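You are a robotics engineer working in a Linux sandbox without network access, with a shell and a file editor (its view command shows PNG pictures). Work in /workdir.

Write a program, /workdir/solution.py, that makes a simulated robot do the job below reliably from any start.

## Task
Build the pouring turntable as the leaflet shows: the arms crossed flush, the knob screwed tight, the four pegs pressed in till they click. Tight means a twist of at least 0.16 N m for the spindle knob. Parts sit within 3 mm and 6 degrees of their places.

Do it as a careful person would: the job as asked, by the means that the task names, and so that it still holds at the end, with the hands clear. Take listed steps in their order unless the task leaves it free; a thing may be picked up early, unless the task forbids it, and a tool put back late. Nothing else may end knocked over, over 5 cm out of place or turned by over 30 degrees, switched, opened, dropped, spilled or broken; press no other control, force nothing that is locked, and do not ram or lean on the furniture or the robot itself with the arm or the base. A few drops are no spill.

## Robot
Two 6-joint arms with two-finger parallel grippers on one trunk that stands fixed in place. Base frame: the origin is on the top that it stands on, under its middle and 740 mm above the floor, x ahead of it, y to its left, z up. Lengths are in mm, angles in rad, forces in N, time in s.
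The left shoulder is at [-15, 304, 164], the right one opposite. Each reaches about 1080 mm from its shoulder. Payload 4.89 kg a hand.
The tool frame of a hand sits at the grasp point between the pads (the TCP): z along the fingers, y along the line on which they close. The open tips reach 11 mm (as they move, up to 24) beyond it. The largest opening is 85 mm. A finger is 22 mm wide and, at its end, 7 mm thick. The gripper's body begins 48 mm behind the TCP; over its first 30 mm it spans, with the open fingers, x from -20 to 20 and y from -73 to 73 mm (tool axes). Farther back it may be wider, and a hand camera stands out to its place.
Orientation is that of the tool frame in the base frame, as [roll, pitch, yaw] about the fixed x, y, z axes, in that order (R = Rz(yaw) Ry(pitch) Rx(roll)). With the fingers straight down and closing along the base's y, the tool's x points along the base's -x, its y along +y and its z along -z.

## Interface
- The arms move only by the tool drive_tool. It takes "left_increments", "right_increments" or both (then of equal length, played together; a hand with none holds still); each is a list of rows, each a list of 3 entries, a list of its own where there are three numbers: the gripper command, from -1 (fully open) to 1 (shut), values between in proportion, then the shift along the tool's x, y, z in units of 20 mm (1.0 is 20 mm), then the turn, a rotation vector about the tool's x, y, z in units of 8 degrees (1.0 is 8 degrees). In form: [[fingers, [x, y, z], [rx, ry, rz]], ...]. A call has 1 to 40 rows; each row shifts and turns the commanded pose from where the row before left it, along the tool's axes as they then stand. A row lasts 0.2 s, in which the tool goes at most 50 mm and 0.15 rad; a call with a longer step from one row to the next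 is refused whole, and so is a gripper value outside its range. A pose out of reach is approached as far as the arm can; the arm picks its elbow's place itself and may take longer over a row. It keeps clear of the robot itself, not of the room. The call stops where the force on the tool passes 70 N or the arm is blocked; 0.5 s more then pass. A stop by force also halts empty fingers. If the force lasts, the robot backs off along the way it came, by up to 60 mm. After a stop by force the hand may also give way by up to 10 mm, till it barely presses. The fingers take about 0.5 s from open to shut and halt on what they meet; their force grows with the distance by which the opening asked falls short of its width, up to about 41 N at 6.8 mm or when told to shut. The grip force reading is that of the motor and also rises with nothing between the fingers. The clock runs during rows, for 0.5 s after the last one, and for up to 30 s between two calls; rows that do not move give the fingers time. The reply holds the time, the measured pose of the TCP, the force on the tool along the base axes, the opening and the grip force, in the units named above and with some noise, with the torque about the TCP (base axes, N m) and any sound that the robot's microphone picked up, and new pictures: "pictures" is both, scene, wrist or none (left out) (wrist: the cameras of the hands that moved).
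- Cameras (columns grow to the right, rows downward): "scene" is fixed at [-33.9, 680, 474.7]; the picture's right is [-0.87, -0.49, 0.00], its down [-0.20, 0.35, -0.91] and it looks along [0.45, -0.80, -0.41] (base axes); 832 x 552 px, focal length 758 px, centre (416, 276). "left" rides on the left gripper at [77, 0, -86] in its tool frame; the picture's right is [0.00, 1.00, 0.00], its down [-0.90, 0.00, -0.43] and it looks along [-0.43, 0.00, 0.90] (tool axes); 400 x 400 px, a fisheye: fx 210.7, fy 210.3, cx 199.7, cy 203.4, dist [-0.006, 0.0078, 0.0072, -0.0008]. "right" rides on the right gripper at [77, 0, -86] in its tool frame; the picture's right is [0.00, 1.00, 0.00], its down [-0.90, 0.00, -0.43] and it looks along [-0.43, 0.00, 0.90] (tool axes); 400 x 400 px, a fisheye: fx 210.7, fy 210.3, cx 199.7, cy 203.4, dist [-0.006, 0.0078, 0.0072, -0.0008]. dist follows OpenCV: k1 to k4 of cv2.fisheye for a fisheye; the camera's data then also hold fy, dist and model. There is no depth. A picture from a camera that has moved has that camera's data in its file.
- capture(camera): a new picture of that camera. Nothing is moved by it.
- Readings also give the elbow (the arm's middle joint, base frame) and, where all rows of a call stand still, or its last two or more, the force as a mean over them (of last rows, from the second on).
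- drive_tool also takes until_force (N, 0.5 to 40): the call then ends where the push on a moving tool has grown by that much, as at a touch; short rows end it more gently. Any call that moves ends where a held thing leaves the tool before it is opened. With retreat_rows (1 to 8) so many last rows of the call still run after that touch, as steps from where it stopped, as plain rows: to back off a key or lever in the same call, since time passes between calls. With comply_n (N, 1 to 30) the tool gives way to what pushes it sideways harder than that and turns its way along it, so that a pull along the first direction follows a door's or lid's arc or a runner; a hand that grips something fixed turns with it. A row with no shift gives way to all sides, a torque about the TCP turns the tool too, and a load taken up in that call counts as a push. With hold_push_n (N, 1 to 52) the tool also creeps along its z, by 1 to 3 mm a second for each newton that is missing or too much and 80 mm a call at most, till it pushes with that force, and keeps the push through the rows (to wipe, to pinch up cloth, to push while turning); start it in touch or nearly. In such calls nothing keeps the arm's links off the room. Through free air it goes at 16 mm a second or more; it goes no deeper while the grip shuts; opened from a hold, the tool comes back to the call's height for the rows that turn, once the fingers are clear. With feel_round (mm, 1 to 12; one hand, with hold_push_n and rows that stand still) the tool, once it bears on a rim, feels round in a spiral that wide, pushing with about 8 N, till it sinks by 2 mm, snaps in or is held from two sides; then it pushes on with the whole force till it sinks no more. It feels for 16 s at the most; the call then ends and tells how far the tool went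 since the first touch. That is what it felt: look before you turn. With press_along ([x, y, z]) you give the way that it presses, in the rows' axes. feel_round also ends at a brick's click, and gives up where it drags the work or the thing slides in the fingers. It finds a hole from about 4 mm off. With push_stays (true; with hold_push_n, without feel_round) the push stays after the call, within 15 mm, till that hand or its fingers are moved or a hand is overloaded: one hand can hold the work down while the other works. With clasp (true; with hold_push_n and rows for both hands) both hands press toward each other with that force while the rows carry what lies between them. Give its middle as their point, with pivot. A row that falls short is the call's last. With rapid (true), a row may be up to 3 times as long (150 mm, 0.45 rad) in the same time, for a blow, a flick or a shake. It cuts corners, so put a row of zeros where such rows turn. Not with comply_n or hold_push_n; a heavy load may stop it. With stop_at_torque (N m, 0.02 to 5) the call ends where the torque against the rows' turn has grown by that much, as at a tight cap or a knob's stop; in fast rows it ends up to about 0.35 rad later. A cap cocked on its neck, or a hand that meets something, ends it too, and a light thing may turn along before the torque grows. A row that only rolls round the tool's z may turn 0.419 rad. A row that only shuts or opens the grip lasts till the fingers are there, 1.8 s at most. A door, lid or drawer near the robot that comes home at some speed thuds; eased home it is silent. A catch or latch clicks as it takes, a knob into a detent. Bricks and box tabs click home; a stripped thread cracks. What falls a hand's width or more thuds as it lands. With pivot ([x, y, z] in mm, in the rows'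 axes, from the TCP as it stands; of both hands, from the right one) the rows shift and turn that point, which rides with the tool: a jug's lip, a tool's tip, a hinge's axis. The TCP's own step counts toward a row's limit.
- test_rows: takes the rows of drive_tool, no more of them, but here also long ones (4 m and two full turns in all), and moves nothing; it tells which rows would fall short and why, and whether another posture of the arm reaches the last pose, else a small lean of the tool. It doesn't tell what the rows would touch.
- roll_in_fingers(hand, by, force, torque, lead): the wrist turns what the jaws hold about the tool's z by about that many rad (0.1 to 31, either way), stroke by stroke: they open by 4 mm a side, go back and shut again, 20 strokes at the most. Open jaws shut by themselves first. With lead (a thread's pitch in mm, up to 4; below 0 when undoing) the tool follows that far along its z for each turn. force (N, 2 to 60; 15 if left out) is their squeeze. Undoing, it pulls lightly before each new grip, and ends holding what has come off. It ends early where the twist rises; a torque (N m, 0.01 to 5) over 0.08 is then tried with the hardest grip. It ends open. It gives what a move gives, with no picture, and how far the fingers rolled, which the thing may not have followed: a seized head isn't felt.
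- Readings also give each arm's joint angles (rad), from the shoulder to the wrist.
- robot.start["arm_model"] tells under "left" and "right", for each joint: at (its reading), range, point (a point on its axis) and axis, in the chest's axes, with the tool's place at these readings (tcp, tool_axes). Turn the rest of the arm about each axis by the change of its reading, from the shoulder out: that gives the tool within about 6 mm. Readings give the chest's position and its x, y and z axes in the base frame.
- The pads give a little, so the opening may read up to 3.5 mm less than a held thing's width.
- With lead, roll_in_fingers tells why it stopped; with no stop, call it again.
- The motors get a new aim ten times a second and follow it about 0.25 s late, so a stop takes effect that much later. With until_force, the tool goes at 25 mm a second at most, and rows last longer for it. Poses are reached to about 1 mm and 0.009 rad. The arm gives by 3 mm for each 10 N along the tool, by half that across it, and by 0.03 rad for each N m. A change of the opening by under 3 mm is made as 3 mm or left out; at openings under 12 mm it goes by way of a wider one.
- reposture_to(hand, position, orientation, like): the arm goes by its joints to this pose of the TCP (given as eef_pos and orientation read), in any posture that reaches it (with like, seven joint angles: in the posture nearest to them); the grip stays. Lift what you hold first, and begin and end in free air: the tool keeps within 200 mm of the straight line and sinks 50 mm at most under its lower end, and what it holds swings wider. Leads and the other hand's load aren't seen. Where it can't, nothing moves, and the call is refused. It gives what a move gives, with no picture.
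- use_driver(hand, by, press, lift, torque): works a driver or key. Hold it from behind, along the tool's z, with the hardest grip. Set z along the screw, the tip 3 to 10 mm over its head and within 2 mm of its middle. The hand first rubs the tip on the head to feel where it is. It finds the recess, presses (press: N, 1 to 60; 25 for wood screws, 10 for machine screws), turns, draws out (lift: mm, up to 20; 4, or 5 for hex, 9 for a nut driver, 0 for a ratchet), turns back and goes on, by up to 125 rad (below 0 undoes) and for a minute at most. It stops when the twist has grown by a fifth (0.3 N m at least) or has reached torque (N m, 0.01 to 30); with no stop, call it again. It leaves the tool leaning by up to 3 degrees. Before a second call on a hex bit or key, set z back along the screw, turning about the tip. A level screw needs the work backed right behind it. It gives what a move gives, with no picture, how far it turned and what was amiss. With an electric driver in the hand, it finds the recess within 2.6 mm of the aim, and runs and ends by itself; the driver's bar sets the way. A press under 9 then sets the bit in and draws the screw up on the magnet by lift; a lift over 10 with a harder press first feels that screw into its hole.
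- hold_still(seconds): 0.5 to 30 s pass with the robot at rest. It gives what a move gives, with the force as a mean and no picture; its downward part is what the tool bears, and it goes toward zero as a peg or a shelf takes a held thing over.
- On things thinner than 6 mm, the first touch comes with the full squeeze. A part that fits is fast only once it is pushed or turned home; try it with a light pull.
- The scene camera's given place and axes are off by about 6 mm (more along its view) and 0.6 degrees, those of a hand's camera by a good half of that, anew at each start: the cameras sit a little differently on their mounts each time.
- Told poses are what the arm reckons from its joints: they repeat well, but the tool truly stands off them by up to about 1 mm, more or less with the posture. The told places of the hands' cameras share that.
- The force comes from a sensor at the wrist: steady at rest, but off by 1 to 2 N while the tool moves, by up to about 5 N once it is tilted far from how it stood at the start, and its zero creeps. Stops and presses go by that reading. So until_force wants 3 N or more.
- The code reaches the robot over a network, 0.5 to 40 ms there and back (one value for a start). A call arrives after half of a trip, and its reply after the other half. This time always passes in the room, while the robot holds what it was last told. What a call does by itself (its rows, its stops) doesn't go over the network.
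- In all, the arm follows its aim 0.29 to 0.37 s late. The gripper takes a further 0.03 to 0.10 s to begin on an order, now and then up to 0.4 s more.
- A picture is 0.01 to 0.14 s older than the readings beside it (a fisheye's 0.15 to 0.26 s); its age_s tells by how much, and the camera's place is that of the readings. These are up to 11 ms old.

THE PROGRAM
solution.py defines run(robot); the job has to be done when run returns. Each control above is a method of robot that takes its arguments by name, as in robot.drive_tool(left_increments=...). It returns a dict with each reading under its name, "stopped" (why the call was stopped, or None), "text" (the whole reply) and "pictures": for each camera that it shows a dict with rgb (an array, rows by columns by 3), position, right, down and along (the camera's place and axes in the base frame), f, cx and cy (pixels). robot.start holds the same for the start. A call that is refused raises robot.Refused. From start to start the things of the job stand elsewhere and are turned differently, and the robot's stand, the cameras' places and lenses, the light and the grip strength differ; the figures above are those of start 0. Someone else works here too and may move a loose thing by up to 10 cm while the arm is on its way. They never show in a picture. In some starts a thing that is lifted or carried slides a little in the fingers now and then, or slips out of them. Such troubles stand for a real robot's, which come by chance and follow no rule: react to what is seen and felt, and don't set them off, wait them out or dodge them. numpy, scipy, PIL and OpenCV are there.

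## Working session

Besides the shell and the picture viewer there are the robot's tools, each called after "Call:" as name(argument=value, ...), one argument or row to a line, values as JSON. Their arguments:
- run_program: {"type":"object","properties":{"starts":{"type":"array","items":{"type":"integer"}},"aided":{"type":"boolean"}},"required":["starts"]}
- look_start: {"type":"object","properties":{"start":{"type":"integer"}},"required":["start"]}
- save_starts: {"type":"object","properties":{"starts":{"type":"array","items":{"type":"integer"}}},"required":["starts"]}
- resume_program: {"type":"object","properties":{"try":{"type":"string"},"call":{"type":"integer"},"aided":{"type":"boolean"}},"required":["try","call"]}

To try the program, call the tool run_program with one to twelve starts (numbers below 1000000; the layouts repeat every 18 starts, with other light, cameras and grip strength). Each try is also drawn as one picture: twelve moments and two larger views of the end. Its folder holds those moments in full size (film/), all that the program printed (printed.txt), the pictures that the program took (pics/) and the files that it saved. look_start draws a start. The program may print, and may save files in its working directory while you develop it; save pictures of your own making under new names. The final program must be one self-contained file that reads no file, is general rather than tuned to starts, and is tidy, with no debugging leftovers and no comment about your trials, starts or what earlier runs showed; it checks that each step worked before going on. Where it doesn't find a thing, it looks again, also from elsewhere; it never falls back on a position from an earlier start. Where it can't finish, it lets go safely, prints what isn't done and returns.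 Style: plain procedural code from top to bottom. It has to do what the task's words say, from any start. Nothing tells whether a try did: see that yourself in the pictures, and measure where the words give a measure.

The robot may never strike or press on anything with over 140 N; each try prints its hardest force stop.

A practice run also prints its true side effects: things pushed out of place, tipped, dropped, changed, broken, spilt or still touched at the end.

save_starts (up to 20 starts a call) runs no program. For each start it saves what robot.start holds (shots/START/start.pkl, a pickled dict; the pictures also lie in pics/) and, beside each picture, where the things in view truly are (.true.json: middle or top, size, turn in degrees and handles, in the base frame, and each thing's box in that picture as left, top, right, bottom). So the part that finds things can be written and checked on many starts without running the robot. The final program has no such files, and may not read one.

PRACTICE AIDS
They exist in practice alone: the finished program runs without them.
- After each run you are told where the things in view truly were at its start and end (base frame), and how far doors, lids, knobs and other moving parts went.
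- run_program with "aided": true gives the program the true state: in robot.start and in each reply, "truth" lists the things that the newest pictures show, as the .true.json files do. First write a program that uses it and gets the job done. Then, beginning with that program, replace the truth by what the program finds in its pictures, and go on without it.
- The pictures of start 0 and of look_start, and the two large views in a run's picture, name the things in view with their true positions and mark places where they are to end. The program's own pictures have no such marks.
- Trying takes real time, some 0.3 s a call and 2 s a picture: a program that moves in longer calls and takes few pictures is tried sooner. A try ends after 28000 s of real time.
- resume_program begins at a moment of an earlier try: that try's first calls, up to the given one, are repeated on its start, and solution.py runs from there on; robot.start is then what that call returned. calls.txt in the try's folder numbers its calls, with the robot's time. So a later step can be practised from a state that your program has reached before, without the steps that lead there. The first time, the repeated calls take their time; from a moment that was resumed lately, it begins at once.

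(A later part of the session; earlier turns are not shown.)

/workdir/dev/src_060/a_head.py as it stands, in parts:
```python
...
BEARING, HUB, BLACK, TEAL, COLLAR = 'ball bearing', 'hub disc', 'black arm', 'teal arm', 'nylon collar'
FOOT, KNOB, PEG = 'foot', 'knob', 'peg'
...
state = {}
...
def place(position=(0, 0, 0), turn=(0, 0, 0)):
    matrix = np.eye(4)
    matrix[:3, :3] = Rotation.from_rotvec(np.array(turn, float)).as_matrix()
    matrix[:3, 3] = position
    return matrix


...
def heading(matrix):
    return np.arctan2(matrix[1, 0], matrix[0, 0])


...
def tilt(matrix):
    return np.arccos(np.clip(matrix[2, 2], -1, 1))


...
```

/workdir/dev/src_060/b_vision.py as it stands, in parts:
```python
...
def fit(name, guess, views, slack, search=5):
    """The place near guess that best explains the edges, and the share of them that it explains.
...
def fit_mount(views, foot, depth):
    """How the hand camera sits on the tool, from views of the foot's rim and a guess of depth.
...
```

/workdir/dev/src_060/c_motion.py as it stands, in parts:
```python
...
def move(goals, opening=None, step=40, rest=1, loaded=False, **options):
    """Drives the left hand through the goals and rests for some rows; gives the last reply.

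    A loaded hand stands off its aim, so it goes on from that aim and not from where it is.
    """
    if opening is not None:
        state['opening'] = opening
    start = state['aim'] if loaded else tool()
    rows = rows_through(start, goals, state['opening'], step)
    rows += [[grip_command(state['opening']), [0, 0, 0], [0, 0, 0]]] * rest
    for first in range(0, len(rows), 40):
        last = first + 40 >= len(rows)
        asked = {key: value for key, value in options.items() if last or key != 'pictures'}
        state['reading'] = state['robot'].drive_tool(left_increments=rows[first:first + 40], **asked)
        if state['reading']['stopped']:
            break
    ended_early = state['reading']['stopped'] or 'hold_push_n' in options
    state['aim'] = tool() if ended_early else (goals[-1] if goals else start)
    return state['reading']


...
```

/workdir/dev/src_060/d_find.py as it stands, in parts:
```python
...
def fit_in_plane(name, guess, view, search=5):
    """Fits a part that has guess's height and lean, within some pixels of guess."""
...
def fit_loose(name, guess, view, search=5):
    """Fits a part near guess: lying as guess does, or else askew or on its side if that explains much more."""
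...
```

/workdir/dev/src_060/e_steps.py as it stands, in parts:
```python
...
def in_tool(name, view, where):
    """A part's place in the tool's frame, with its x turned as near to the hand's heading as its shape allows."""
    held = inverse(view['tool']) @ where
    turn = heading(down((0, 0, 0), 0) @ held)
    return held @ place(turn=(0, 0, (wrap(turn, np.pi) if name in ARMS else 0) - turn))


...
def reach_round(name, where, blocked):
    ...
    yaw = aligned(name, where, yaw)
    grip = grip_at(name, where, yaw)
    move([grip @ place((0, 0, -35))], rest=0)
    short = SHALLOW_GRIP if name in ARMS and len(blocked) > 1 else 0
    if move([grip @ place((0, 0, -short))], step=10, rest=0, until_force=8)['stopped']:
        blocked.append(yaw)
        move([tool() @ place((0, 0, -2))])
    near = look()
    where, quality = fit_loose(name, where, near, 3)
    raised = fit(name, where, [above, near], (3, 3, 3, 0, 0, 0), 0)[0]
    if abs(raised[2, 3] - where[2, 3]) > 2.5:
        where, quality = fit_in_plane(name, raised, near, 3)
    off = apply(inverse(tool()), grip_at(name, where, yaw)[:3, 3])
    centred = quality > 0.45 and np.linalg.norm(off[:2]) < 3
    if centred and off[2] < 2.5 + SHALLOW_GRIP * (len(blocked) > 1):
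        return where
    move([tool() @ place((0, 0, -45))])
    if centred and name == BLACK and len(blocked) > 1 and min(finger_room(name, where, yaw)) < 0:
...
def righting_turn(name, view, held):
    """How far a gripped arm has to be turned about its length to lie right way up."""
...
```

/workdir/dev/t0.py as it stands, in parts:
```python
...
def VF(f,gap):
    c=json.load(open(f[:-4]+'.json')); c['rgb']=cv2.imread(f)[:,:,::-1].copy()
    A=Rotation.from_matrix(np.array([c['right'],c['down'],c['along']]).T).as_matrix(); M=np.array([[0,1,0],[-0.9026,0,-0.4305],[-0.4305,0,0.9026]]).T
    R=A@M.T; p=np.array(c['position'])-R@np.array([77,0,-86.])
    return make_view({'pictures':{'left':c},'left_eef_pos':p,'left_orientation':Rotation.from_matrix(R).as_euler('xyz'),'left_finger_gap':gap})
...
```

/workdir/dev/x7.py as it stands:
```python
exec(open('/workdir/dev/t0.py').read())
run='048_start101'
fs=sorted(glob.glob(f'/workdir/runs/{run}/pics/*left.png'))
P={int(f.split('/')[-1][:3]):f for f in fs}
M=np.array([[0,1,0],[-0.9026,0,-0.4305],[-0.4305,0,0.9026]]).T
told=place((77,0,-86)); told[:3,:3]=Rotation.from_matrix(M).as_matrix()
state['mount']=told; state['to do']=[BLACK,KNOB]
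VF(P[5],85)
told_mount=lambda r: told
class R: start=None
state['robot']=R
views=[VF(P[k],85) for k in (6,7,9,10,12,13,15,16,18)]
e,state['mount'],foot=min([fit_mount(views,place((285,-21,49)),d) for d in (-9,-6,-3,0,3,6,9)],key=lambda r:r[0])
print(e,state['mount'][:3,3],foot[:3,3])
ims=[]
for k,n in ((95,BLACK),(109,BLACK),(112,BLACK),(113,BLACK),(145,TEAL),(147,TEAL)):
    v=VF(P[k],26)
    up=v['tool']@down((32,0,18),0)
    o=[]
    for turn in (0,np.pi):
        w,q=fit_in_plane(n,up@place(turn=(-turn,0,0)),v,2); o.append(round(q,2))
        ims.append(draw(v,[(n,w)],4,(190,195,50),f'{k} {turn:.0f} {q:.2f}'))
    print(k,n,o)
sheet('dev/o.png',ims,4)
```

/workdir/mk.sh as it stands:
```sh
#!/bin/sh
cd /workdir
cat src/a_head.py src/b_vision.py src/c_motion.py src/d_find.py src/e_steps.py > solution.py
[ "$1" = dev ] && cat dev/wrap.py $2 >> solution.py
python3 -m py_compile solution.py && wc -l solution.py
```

View /workdir/dev/o1.png

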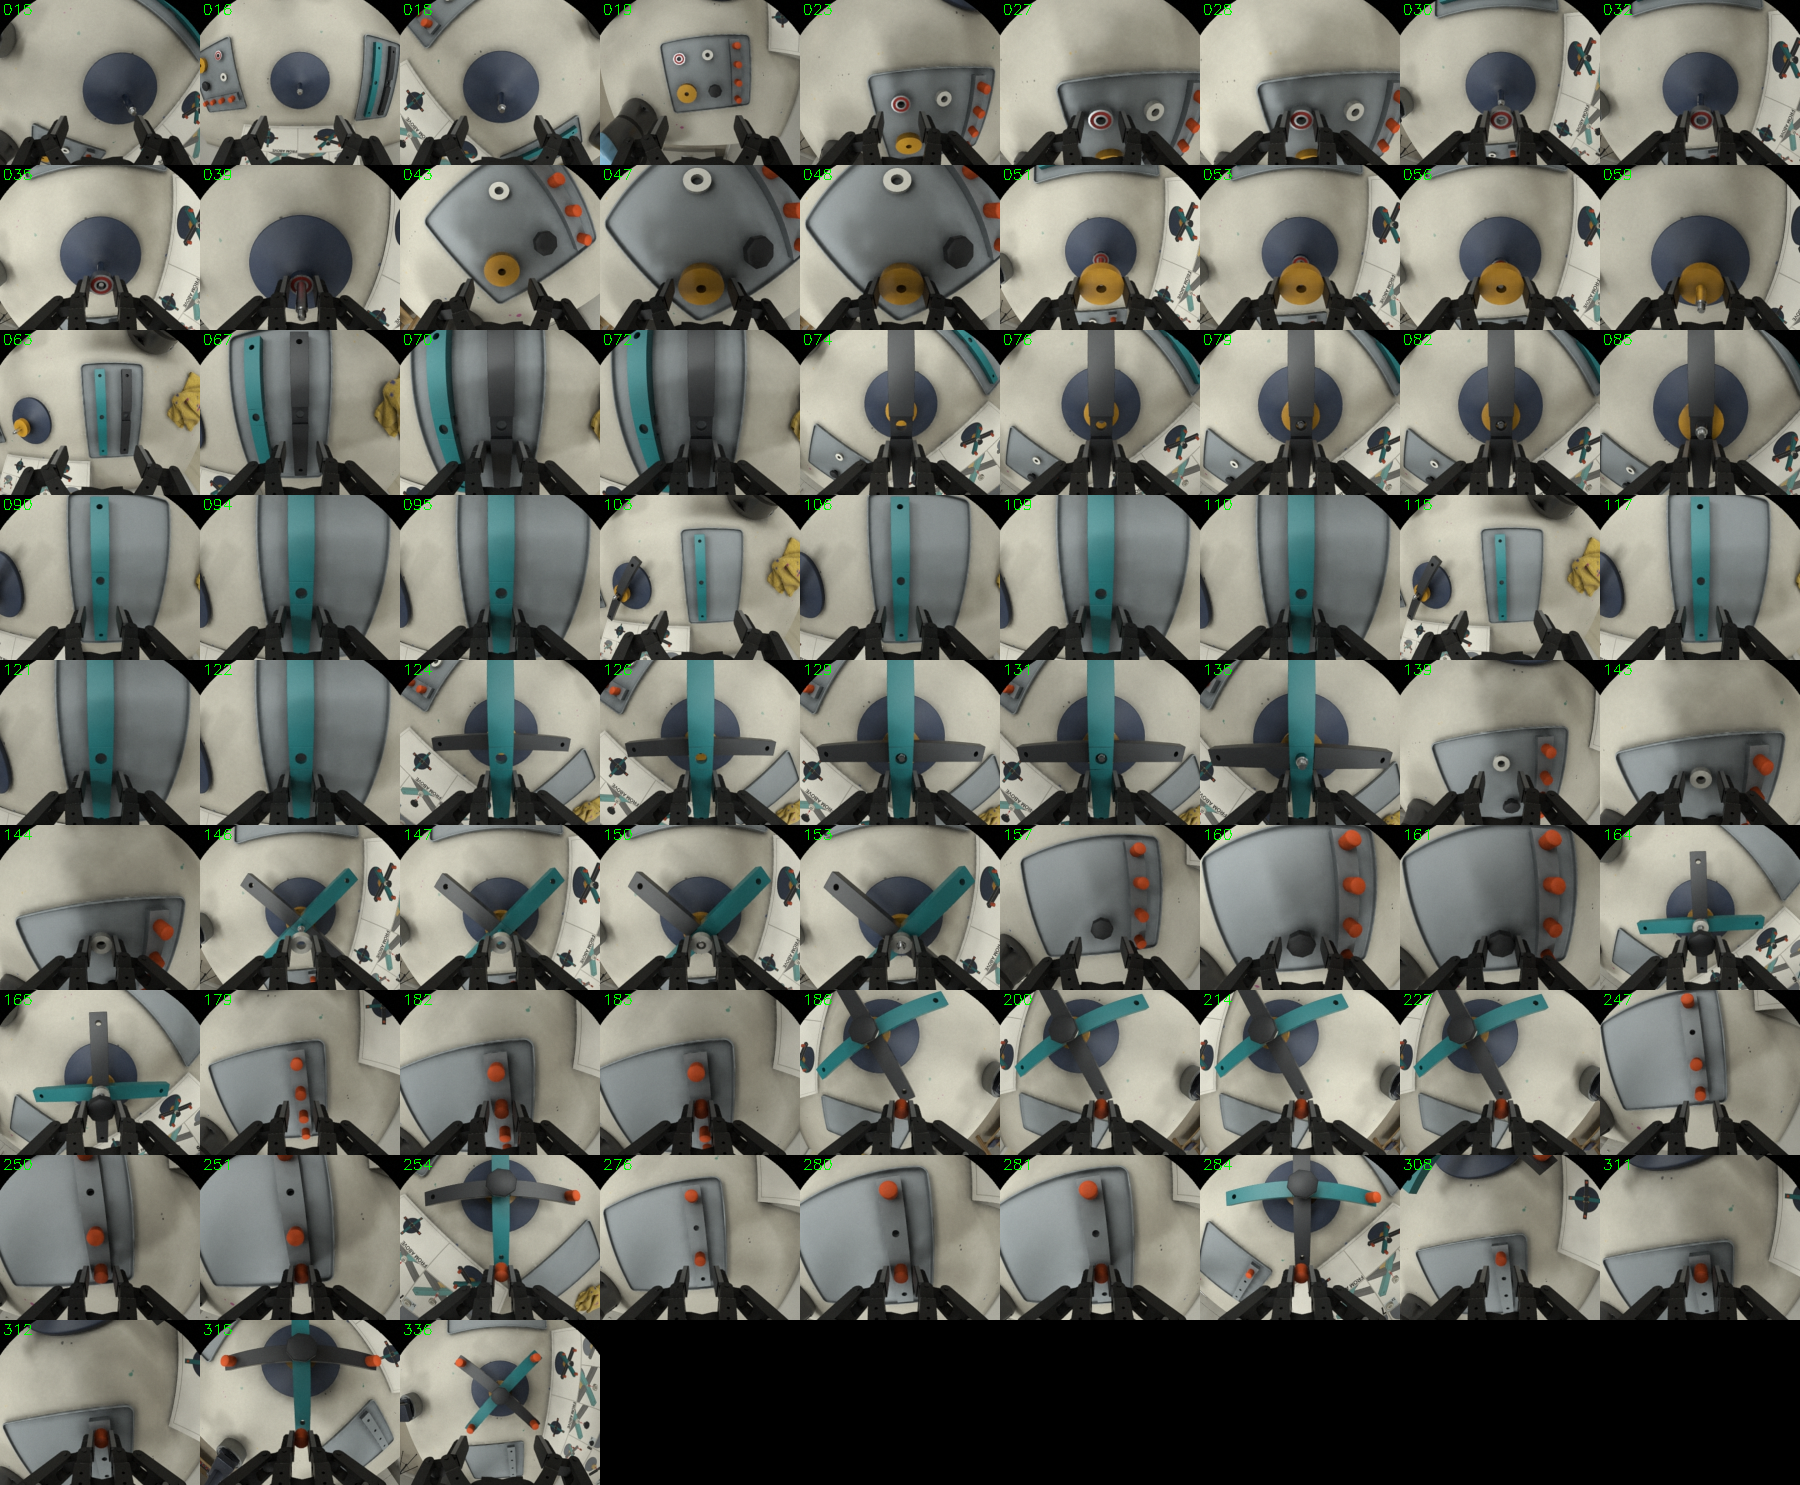

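View /workdir/dev/o2.png

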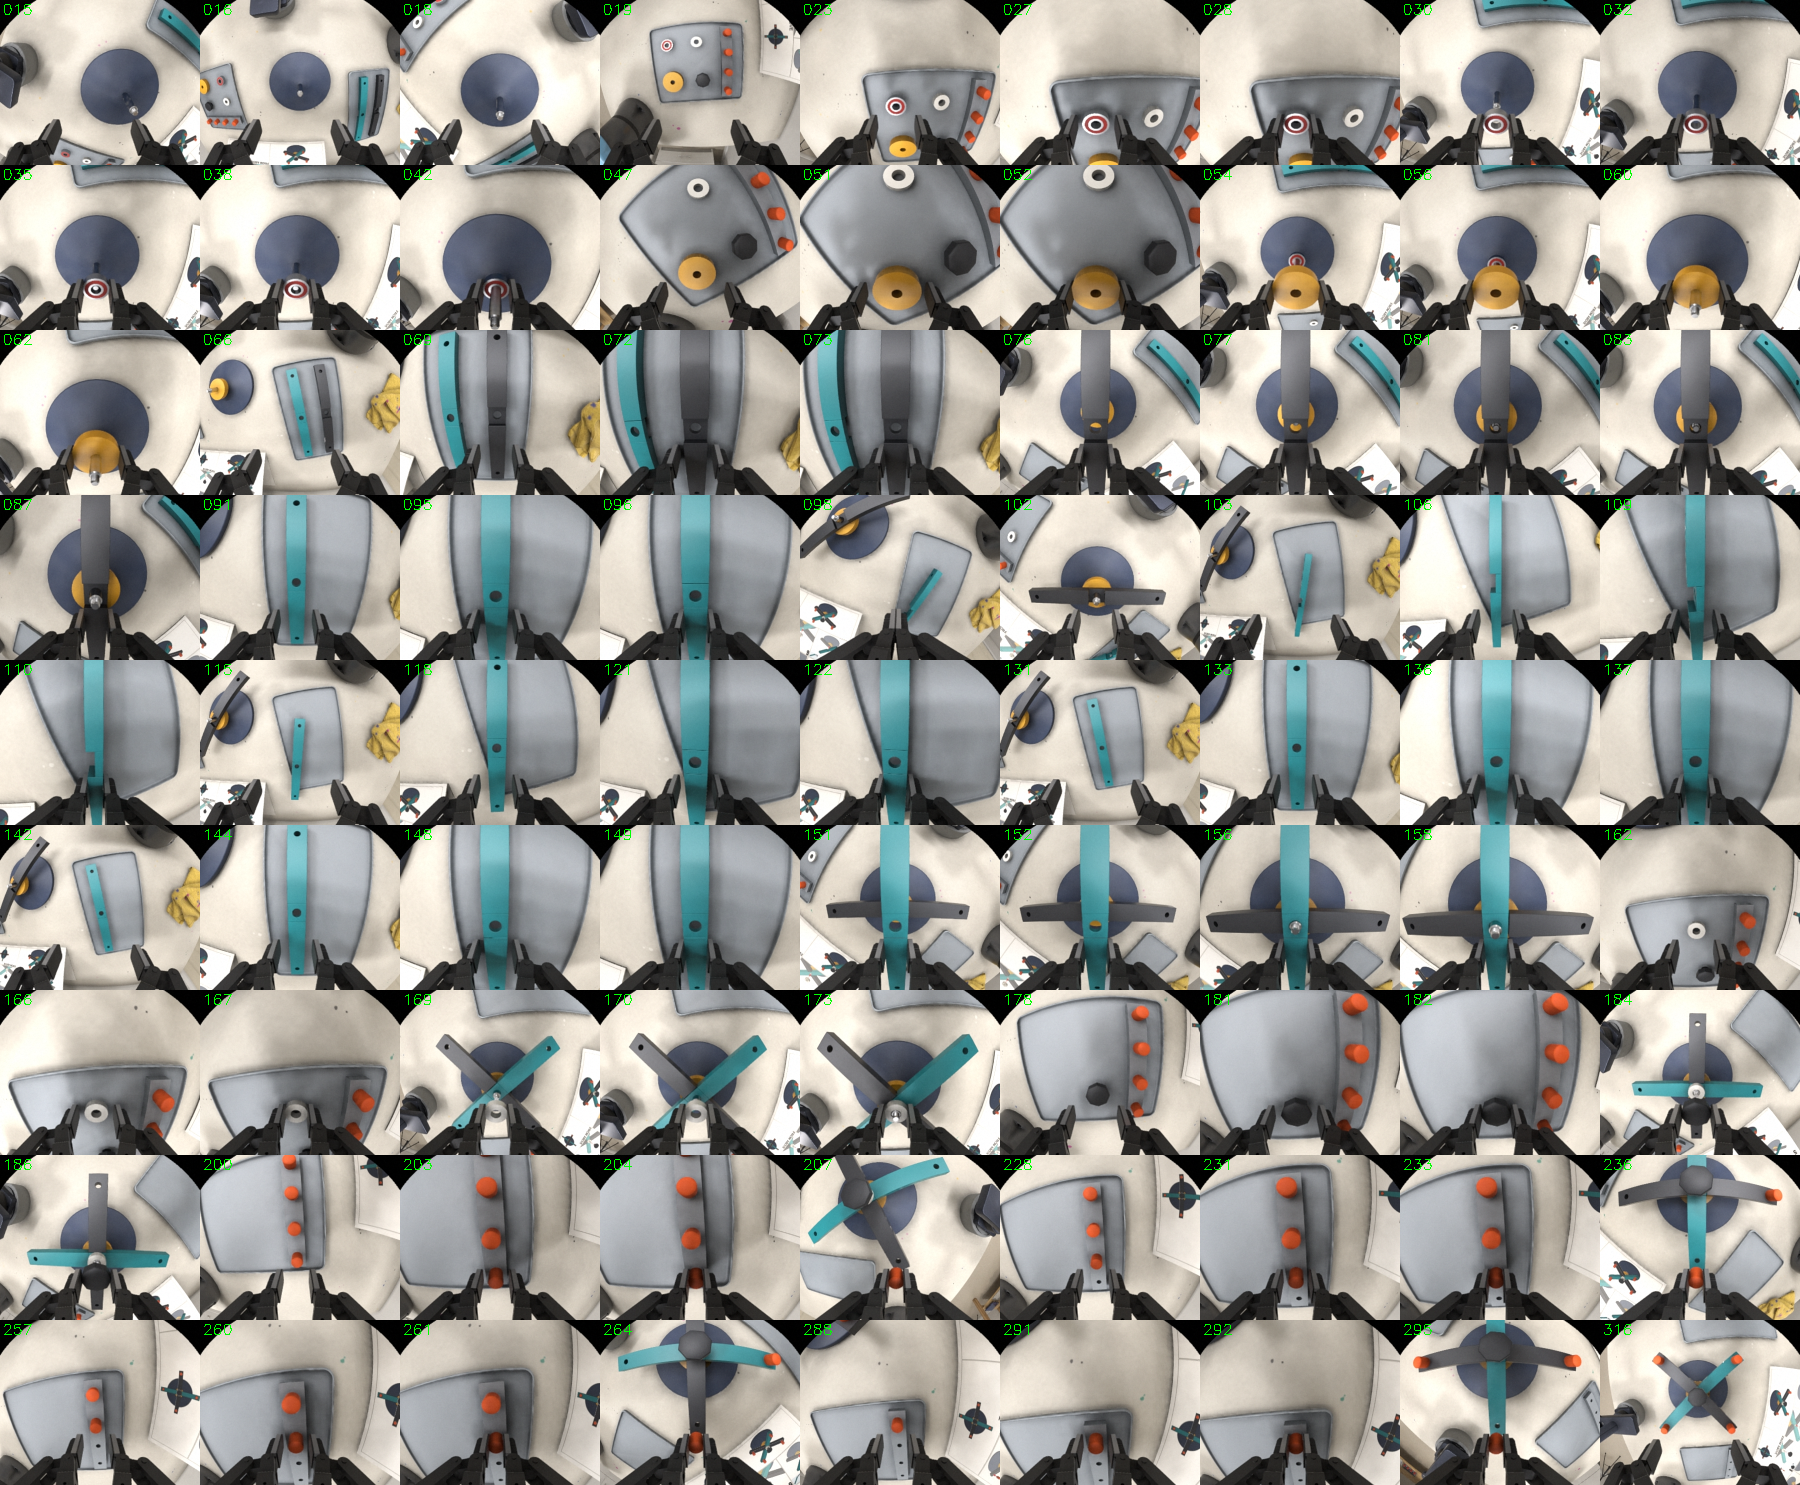

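View /workdir/dev/o3.png

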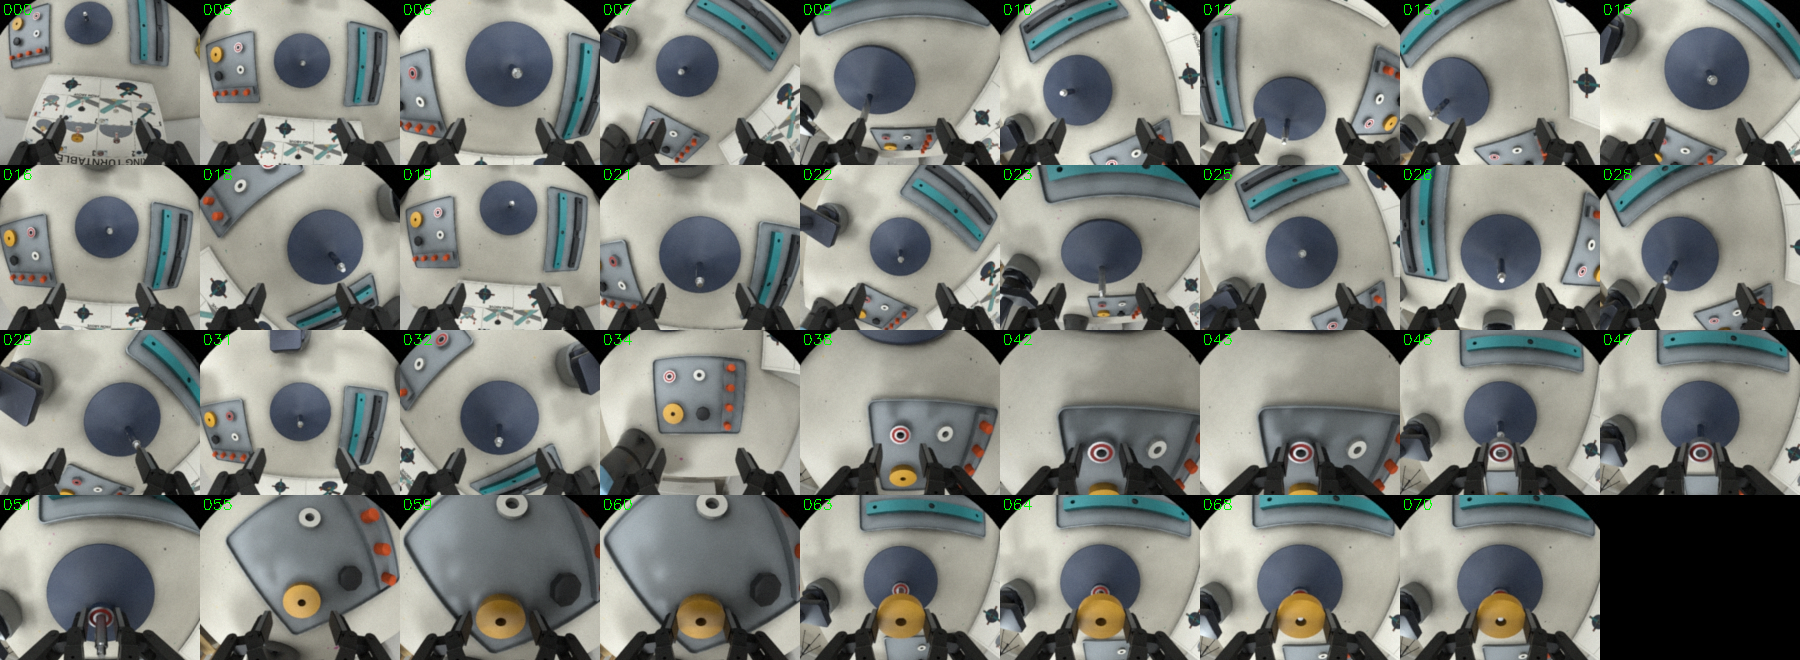

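```bash
cd /workdir && cat dev/x12.py; cat dev/t0.py | head -50
```

```text
exec(open('/workdir/dev/x7.py').read().split("ims=[]")[0])
open('/workdir/dev/_r.py','w').write(f'''
def _run(robot):
    order=[BEARING,HUB,BLACK,TEAL,COLLAR,KNOB,PEG]
    state.update({{'robot':robot,'reading':robot.start,'opening':85,'white':np.array({state['white'].tolist()}),'cross':-np.pi/4,
      'to do':[BLACK,TEAL,COLLAR,KNOB,PEG,PEG,PEG,PEG],'loose':{{n:[] for n in order}},'last seen':{{}},'mount':np.array({state['mount'].tolist()}),'foot':place({foot[:3,3].tolist()})}})
    state['aim']=tool(); state['taken at']={{BLACK:grip_at(BLACK,place((327,320,12)),-0.14)}}
    while state['to do']:
        name = state['to do'][0]
        if not any(fit_part(name) for _ in range(6)):
            raise Unfinished(name)
        state['to do'].pop(0)
    check_pegs()
    move(way_to(down(REST, 0)))
''')
import pickle,sys,time,json,glob
exec(open('/workdir/src/a_head.py').read()+''.join(open(f).read() for f in sorted(glob.glob('/workdir/src/[b-z]_*.py'))))
state.update({'mount':np.zeros(6),'white':None})
np.set_printoptions(suppress=True,precision=2,linewidth=220)
NAMES={'spindle foot':FOOT,'spindle knob':KNOB,'canvas peg':PEG}
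def V(l,gap=85): return make_view({'pictures':{'left':l['pic']},'left_eef_pos':l['p'],'left_orientation':l['o'],'left_finger_gap':gap})
def VF(f,gap):
    c=json.load(open(f[:-4]+'.json')); c['rgb']=cv2.imread(f)[:,:,::-1].copy()
    A=Rotation.from_matrix(np.array([c['right'],c['down'],c['along']]).T).as_matrix(); M=np.array([[0,1,0],[-0.9026,0,-0.4305],[-0.4305,0,0.9026]]).T
    R=A@M.T; p=np.array(c['position'])-R@np.array([77,0,-86.])
    return make_view({'pictures':{'left':c},'left_eef_pos':p,'left_orientation':Rotation.from_matrix(R).as_euler('xyz'),'left_finger_gap':gap})
def draw(view,items,sc=3,crop=None,text=''):
    im=cv2.resize(np.asarray(view['lens']['rgb'])[:,:,::-1],None,fx=sc,fy=sc,interpolation=cv2.INTER_CUBIC)
    for n,w in items:
        m=match_edges(view,n,w,1.25); e=edge_errors(view,w,m); px=project(view,apply(w,m[0]))
        for u,ok in zip(px,m[3]&(abs(e)<0.8)): cv2.circle(im,tuple(np.round((u+0.5)*sc-0.5).astype(int).tolist()),1,(0,255,0) if ok else (255,0,255),-1)
    if crop is not None:
        x,y,h=[int(v) for v in crop]; x=min(max(x,h),400-h); y=min(max(y,h),400-h); im=im[(y-h)*sc:(y+h)*sc,(x-h)*sc:(x+h)*sc].copy()
    cv2.putText(im,text,(4,14),0,0.45,(0,255,255)); return im
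def sheet(f,ims,cols):
    ims=list(ims)
    while len(ims)%cols: ims.append(ims[0]*0)
    cv2.imwrite(f,np.vstack([np.hstack(ims[i:i+cols]) for i in range(0,len(ims),cols)]))
def load(run):
    C=pickle.load(open(f'/workdir/runs/{run}/calls.pkl','rb')); return {c['call']:c for c in C}
def VC(c):
    state['white']=c['white']; state['to do']=c['todo']; state['mount']=c['mount']
    if np.shape(c['mount'])==(6,): state['mount']=told_mount({**c,'pictures':{'left':c['pic']}})@place(c['mount'][:3],c['mount'][3:])
    p=dict(c['pic']); p['rgb']=cv2.imdecode(c['png'],1)
    return make_view({**c,'pictures':{'left':p}})
def TR(c,name): return [t for t in c.get('truth',[]) if NAMES.get(t['name'],t['name'])==name]
```

```bash
cd /workdir && cat dev/x7.py | head -20; cat > dev/x20.py <<'E'
exec(open('/workdir/dev/t0.py').read())
import os
def prep(run,foot):
    P=f'/workdir/runs/{run}/pics/'
    fs=sorted(glob.glob(P+'*_left.png')); state['white']=None; state['to do']=[TEAL,COLLAR,KNOB]
    vs=[VF(f,85) for f in fs[1:11]]
    v0=vs[0]
    class R: start={'pictures':{'left':v0['lens']},'left_eef_pos':v0['tool'][:3,3],'left_orientation':Rotation.from_matrix(v0['tool'][:3,:3]).as_euler('xyz')}
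    state['robot']=R; state['mount']=told_mount(R.start)
    e,state['mount'],state['foot']=min((fit_mount(vs[1:],place(foot),d) for d in (-6,-3,0,3,6)),key=lambda r:r[0]); print(e,state['mount'][:3,3])
    return P
def show(w): return f'{w[:3,3].round(1)} h{np.degrees(heading(w)):.1f} t{np.degrees(tilt(w)):.1f}'
if __name__=='__main__':
  for run,foot,start,trip in (('060_start124',(340,30,49),place((328,273,12),(0,0,0.035)),((90,94,95),(106,109,110),(117,121,122))),('060_start130',(230,65,49),place((328,281,12),(0,0,0.21)),((91,95,96),(133,136,137),(144,148,149)))):
    P=prep(run,foot)
    for a,b,c in trip:
        A,B,C=VF(P+'%03d_left.png'%a,40),VF(P+'%03d_left.png'%b,40),VF(P+'%03d_left.png'%c,25.5)
        w,q=fit_loose(TEAL,start,A,10); print(a,show(w),round(q,2))
        w,q=fit_loose(TEAL,w,B,3); print(b,show(w),round(q,2))
        r=fit(TEAL,w,[A,B],(3,3,3,0,0,0),0)[0]; print('  raised',show(r))
        f=max([fit_in_plane(TEAL,w,C,s) for s in (4,1)],key=lambda r:r[1]); h=in_tool(TEAL,C,f[0]); print(c,show(f[0]),round(f[1],2),h[:3,3],righting_turn(TEAL,C,h))
E
python3 dev/x20.py
```

```text
exec(open('/workdir/dev/t0.py').read())
run='048_start101'
fs=sorted(glob.glob(f'/workdir/runs/{run}/pics/*left.png'))
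P={int(f.split('/')[-1][:3]):f for f in fs}
M=np.array([[0,1,0],[-0.9026,0,-0.4305],[-0.4305,0,0.9026]]).T
told=place((77,0,-86)); told[:3,:3]=Rotation.from_matrix(M).as_matrix()
state['mount']=told; state['to do']=[BLACK,KNOB]
VF(P[5],85)
told_mount=lambda r: told
class R: start=None
state['robot']=R
views=[VF(P[k],85) for k in (6,7,9,10,12,13,15,16,18)]
e,state['mount'],foot=min([fit_mount(views,place((285,-21,49)),d) for d in (-9,-6,-3,0,3,6,9)],key=lambda r:r[0])
print(e,state['mount'][:3,3],foot[:3,3])
ims=[]
for k,n in ((95,BLACK),(109,BLACK),(112,BLACK),(113,BLACK),(145,TEAL),(147,TEAL)):
    v=VF(P[k],26)
    up=v['tool']@down((32,0,18),0)
    o=[]
    for turn in (0,np.pi):
0.14877865875202825 [ 78.24  -0.81 -95.11]
90 [329.1 273.8  12. ] h2.1 t0.0 0.96
94 [328.8 273.4  12.2] h2.1 t5.9 0.86
  raised [328.7 273.3  12.3] h2.1 t5.9
95 [328.8 273.3  12.2] h2.1 t5.9 0.84 [32.37 -0.41 17.74] 0
106 [329.  272.9  12. ] h1.7 t0.0 0.98
109 [329.3 273.   10.5] h1.7 t1.6 0.86
  raised [329.2 273.   10.5] h1.7 t1.6
110 [329.3 273.4  10.5] h1.7 t1.6 0.83 [31.07  0.4  19.44] 0
117 [329.6 273.5  12. ] h1.7 t0.0 0.97
121 [329.5 273.7  12. ] h1.5 t0.0 0.74
  raised [329.6 273.6  11.7] h1.5 t0.0
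122 [329.6 273.6  12. ] h1.9 t0.0 0.72 [32.46 -0.02 17.57] 0
0.17904852067545426 [ 78.63   3.69 -85.01]
91 [328.4 280.2  12. ] h12.0 t0.0 0.91
95 [328.1 280.2  12. ] h12.1 t0.0 0.88
  raised [328.3 280.2  11.9] h12.1 t0.0
96 [327.9 279.7  12. ] h12.0 t0.0 0.79 [33.05 -0.06 18.77] 0
133 [329.7 280.1  12. ] h11.9 t0.0 0.93
136 [329.4 280.1  12. ] h12.0 t0.0 0.87
  raised [329.6 280.1  11.9] h12.0 t0.0
137 [329.7 279.4  12. ] h11.9 t0.0 0.83 [32.57  0.08 18.17] 0
144 [330.7 279.3  12. ] h12.0 t0.0 0.91
148 [329.9 279.3  12. ] h12.1 t0.0 0.89
  raised [330.6 279.3  11.7] h12.1 t0.0
149 [329.9 279.2  12. ] h12.1 t0.0 0.86 [32.63 -0.22 19.22] 0
```

```bash
cd /workdir && python3 - <<'E'
p='src/e_steps.py'; s=open(p).read()
old="    where, quality = fit_loose(name, where, near, 3)\n"
assert old in s
s=s.replace(old,"    fitting = fit_in_plane if quality > 0.9 else fit_loose\n    where, quality = fitting(name, where, near, 3)\n")
open(p,'w').write(s)
E
./mk.sh dev
```

```text
1339 solution.py
```

Call:
run_program(
  starts=[124,130],
  aided=true,
)

```text
start 124: the program ran to its end; ended at 654 s after 250 calls; force stops 0; side effects: none; picture: runs/061_start124/film.png
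truly, at the start (base frame, mm): spindle foot middle [340.0, 30.0, 49.0], turned -37.0 degrees; ball bearing middle [234.0, -230.0, 10.0], turned 97.0 degrees; hub disc middle [251.0, -329.0, 12.0], turned 97.0 degrees; nylon collar middle [309.0, -221.0, 9.0], turned 97.0 degrees; black arm middle [325.0, 343.0, 12.0], turned -178.0 degrees; teal arm middle [328.0, 273.0, 12.0], turned -178.0 degrees; spindle knob middle [330.0, -319.0, 17.0], turned 97.0 degrees; canvas peg middle [381.0, -192.0, 24.0], turned 97.0 degrees; canvas peg middle [387.0, -242.0, 24.0], turned 97.0 degrees; canvas peg middle [393.0, -292.0, 24.0], turned 97.0 degrees; canvas peg middle [399.0, -341.0, 24.0], turned 97.0 degrees; turntable leaflet middle [593.0, 22.0, 133.0], turned -90.0 degrees; turntable parts tray middle [315.0, -276.0, 9.0], turned -83.0 degrees
truly, at the end (base frame, mm): spindle foot middle [351.0, 89.0, 49.0], turned -37.0 degrees; ball bearing middle [352.0, 90.0, 40.0], turned 97.0 degrees; hub disc middle [352.0, 90.0, 54.0], turned 123.0 degrees; nylon collar middle [352.0, 90.0, 83.0], turned 101.0 degrees; black arm middle [352.0, 89.0, 70.0], turned 136.0 degrees; teal arm middle [352.0, 89.0, 70.0], turned -134.0 degrees; spindle knob middle [351.0, 89.0, 101.0], turned 151.0 degrees; canvas peg middle [433.0, 11.0, 85.0], turned 145.0 degrees; canvas peg middle [274.0, 8.0, 84.0], turned 53.0 degrees; canvas peg middle [271.0, 167.0, 84.0], turned -36.0 degrees; canvas peg middle [429.0, 170.0, 84.0], turned -126.0 degrees; turntable arms tray middle [327.0, 308.0, 6.0], turned -88.0 degrees; yellow t-shirt middle [265.0, 605.0, 22.0], its own corners (two of the hem, then the upper outer ends) [[315.0, 629.0, 3.0], [261.0, 599.0, 2.0], [232.0, 667.0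, 1.0], [309.0, 490.0, 1.0]], the middle of its top edge [219.0, 570.0, 2.0], 22% lying open; turntable leaflet middle [593.0, 22.0, 133.0], turned -90.0 degrees
left [] clock 653.5 calls 250 pics 85

start 130: the program ran to its end; ended at 589 s after 229 calls; force stops 0; side effects: none; picture: runs/061_start130/film.png
truly, at the start (base frame, mm): spindle foot middle [230.0, 65.0, 49.0], turned -74.0 degrees; ball bearing middle [211.0, -194.0, 10.0], turned 94.0 degrees; hub disc middle [224.0, -293.0, 12.0], turned 94.0 degrees; nylon collar middle [286.0, -188.0, 9.0], turned 94.0 degrees; black arm middle [313.0, 349.0, 12.0], turned -168.0 degrees; teal arm middle [328.0, 281.0, 12.0], turned -168.0 degrees; spindle knob middle [304.0, -287.0, 17.0], turned 94.0 degrees; canvas peg middle [360.0, -162.0, 24.0], turned 94.0 degrees; canvas peg middle [363.0, -212.0, 24.0], turned 94.0 degrees; canvas peg middle [367.0, -262.0, 24.0], turned 94.0 degrees; canvas peg middle [371.0, -312.0, 24.0], turned 94.0 degrees; turntable leaflet middle [560.0, -45.0, 133.0], turned -87.0 degrees; turntable parts tray middle [290.0, -243.0, 9.0], turned -86.0 degrees; turntable arms tray middle [320.0, 315.0, 6.0], turned -78.0 degrees
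truly, at the end (base frame, mm): spindle foot middle [230.0, 67.0, 49.0], turned -74.0 degrees; ball bearing middle [230.0, 67.0, 40.0], turned 102.0 degrees; hub disc middle [231.0, 67.0, 54.0], turned 124.0 degrees; nylon collar middle [230.0, 66.0, 83.0], turned 95.0 degrees; black arm middle [231.0, 67.0, 70.0], turned 134.0 degrees; teal arm middle [230.0, 67.0, 70.0], turned -136.0 degrees; spindle knob middle [230.0, 67.0, 101.0], turned 161.0 degrees; canvas peg middle [309.0, -14.0, 84.0], turned 139.0 degrees; canvas peg middle [149.0, -12.0, 84.0], turned 49.0 degrees; canvas peg middle [311.0, 144.0, 84.0], turned -129.0 degrees; canvas peg middle [153.0, 147.0, 84.0], turned -64.0 degrees; turntable arms tray middle [320.0, 315.0, 6.0], turned -78.0 degrees; yellow t-shirt middle [265.0, 605.0, 22.0], its own corners (two of the hem, then the upper outer ends) [[315.0, 629.0, 3.0], [261.0, 599.0, 2.0], [232.0, 667.0, 1.0], [309.0, 490.0, 1.0]], the middle of its top edge [219.0, 570.0, 2.0], 22% lying open
left [] clock 588.5 calls 229 pics 72
```

```bash
cd /workdir && for s in 124 130; do echo == $s; grep -n ">> \(put_back\|turn_over\|stand_up\|turn_cross\|draw_clear\|calibrate\)\|-> False$\|reach_round  -> None" runs/061_start$s/log.txt | cut -c1-150; done; cat runs/060_start124/calls.txt | sed -n 160,215p | tr '\n' ';' | sed 's/ drive_tool//g'; grep -h "enter_hole  ->" runs/05[2789]*/log.txt runs/061*/log.txt runs/046*/log.txt | sort | uniq -c;  grep -h "press_home  ->" runs/05[2789]*/log.txt runs/061*/log.txt runs/046*/log.txt | sort | uniq -c
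```

```text
== 124
5:>> calibrate_camera []
180:    >> put_back [black arm]
190:    == shows_seated [black arm, -0.79] -> False
191:  << thread_on  -> False
192:<< fit_part  -> False
== 130
5:>> calibrate_camera []
328:      << reach_round  -> None
160 508.8 s;161 510.7 s;162 510.7 s test_rows;163 512.0 s;164 513.9 s;165 515.4 s;166 516.7 s;167 518.0 s;168 519.3 s;169 520.6 s;170 521.9 s;171 524.2 s;172 525.5 s;173 526.6 s;174 528.7 s;175 528.7 s test_rows;176 530.0 s;177 532.0 s;178 533.4 s;179 534.7 s;180 536.0 s;181 537.3 s;182 538.6 s;183 539.9 s;184 542.2 s;185 543.4 s;186 544.5 s;187 546.4 s;188 546.4 s test_rows;189 547.7 s;190 549.6 s;191 551.1 s;192 552.4 s;193 553.7 s;194 555.0 s;195 557.3 s;196 558.7 s;197 559.8 s;198 561.1 s;199 562.4 s;200 563.7 s;201 565.0 s;202 566.3 s;203 567.6 s;204 569.7 s;205 571.2 s;206 572.3 s;207 572.3 s test_rows;208 579.2 s;209 580.1 s;210 582.3 s;211 583.4 s;212 585.1 s;213 586.4 s;214 586.4 s test_rows;215 591.9 s;      2     << enter_hole  -> False
     48     << enter_hole  -> True
     48     << press_home  -> True
```

```bash
cd /workdir && sed -n 135,200p runs/061_start124/log.txt | cut -c1-190
```

```text
<< fit_part  -> True
>> fit_part [black arm]
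  >> thread_on [black arm]
    >> pick_up [black arm]
        #55 drive [15, 'wrist'] t137 [320.0, 270.3, 200.0] y0.1 F[0.5, -0.3, 0.3] gap85.2
             fit upright black arm [<325.1,343.2,12.0 h2.4 t0.0>, 0.93] col 0.89
        == spot_parts [view, black arm, 0.62] -> [<325.1,343.2,12.0 h2.4 t0.0>]
        == spot_parts [view, teal arm, 0.62] -> [<328.0,273.0,12.0 h2.3 t0.0>]
        == spot_parts [view, nylon collar, 0.62] -> []
        == spot_parts [view, knob, 0.62] -> []
        == spot_parts [view, peg, 0.62] -> []
      == find_part [black arm] -> <325.1,343.2,12.0 h2.4 t0.0>
      >> reach_round [black arm, <325.1,343.2,12.0 h2.4 t0.0>, []]
          #56 test_rows every row is in reach
        == choose_yaw [black arm, <325.1,343.2,12.0 h2.4 t0.0>, []] -> 0.04
        #57 drive [8, 'wrist'] t146 [357.4, 344.7, 75.2] y2.5 F[0.1, -0.1, 0.4] gap40.4
             truth black arm [325.0, 343.0, 12.0] yaw -178.0 tilt 0 in tool [32.9 -0.1 63. ]
           fit upright black arm [<325.1,342.8,12.0 h2.4 t0.0>, 0.89] col 0.83
           fit loose black arm [<325.1,342.8,12.0 h2.4 t0.0>, 0.89] col 0.83
        #58 drive [1] t147 [356.5, 343.9, 65.1] y2.5 F[0.4, -0.3, 0.1] gap40.4
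        #59 drive [4, 8] t149 [357.2, 343.9, 29.5] y2.5 F[0.2, -0.1, 0.4] gap40.4
        #60 drive [2, 'wrist'] t150 [357.2, 343.9, 29.5] y2.5 F[0.1, -0.4, 0.4] gap40.4
             truth black arm [325.0, 343.0, 12.0] yaw -178.0 tilt 0 in tool [32.1  0.5 17.7]
           fit upright black arm [<325.0,342.6,12.0 h2.3 t0.0>, 0.80] col 0.87
           fit upright black arm [<346.1,347.1,17.0 h2.3 t90.0>, 0.34] col 0.91
           fit upright black arm [<319.2,346.0,17.0 h2.3 t90.0>, 0.37] col 0.88
           fit fit_loose black arm [<324.7,342.7,12.6 h2.4 t0.6>, 0.80] col 0.87
           fit loose black arm [<325.0,342.6,12.0 h2.3 t0.0>, 0.80] col 0.87
      << reach_round  -> <325.0,342.6,12.0 h2.3 t0.0>
      #61 drive [4, 'wrist'] t153 [357.3, 343.9, 29.6] y2.4 F[0.0, -0.2, 0.5] gap26.0
           truth black arm [325.0, 343.0, 12.0] yaw -178.0 tilt 0 in tool [32.3  0.4 17.7]
         fit upright black arm [<325.0,342.3,12.0 h2.1 t0.0>, 0.77] col 0.88
         fit upright black arm [<325.0,342.3,12.0 h2.1 t0.0>, 0.77] col 0.88
           fit upright black arm [<325.0,342.3,12.0 h2.2 t0.2>, 0.80] col 0.88
           fit upright black arm [<322.1,342.2,12.0 h2.2 t179.8>, 0.58] col 0.88
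      == righting_turn [black arm, view, <32.2,-0.3,17.7 h-179.8 t179.8>] -> 0
      #62 drive [3] t156 [356.8, 343.9, 49.7] y2.5 F[0.6, -0.3, -1.1] gap26.0
    << pick_up  -> <32.2,-0.3,17.7 h-179.8 t179.8>
    >> hover_over_spindle [black arm, <32.2,-0.3,17.7 h-179.8 t179.8>, -0.79]
      #63 drive [14, 'wrist'] t159 [374.9, 66.1, 148.8] y-44.7 F[0.2, -0.2, -0.7] gap26.0
           truth black arm [353.0, 88.0, 121.0] yaw 135.0 tilt 8 in tool [30.9  0.2 27.9]
           fit see_held black arm [<351.5,88.8,123.1 h-45.0 t6.7>, 0.49] col 0.76
           fit see_held black arm [<350.7,90.8,131.2 h-45.2 t0.2>, 0.28] col 0.77
      == see_held [black arm, view, <32.2,-0.3,17.7 h-179.8 t179.8>] -> [<32.2,-0.3,17.7 h-179.8 t179.8>, False]
    << hover_over_spindle  -> None
    >> put_back [black arm]
      #64 drive [5, 15] t161 [374.7, 66.4, 169.9] y-44.7 F[0.5, -0.5, -1.3] gap26.0
      #65 drive [11] t164 [358.7, 343.7, 61.5] y2.2 F[2.4, 0.2, 2.2] gap26.0
      #66 drive [7, 4] t166 [358.1, 343.5, 37.1] y2.2 F[-0.7, 0.0, 2.0] gap26.0 stopped in row 7 
      #67 drive [3] t167 [358.0, 343.5, 37.1] y2.2 F[0.4, -0.3, 0.2] gap40.4
      #68 drive [6] t169 [357.2, 343.5, 150.3] y2.2 F[0.5, -0.1, 0.0] gap40.4
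    << put_back  -> None
      #69 drive [11, 'wrist'] t172 [352.2, 88.0, 149.8] y-44.8 F[0.3, -0.2, 0.5] gap40.4
      == see_foot [view] -> True
         fit shows_seated black arm [<351.9,89.3,79.7 h-44.2 t0.0>, 0.20] col 0.24
    == shows_seated [black arm, -0.79] -> False
  << thread_on  -> False
<< fit_part  -> False
>> fit_part [black arm]
  >> thread_on [black arm]
    >> pick_up [black arm]
        #70 drive [9, 'wrist'] t175 [320.3, 269.6, 199.4] y-0.4 F[0.7, -0.3, -0.1] gap85.2
             fit upright black arm [<325.4,342.3,12.0 h2.4 t0.0>, 0.97] col 0.91
        == spot_parts [view, black arm, 0.62] -> [<325.4,342.3,12.0 h2.4 t0.0>]
        == spot_parts [view, teal arm, 0.62] -> [<328.1,273.1,12.0 h2.3 t0.0>]
        == spot_parts [view, nylon collar, 0.62] -> []
```

```bash
cd /workdir && ./mk.sh && awk 'length>120' solution.py; diff solution.py dev/solution_060.py; cp solution.py dev/solution_062.py
```

```text
1269 solution.py
878,879c878
<     fitting = fit_in_plane if quality > 0.9 else fit_loose
<     where, quality = fitting(name, where, near, 3)
---
>     where, quality = fit_loose(name, where, near, 3)
```

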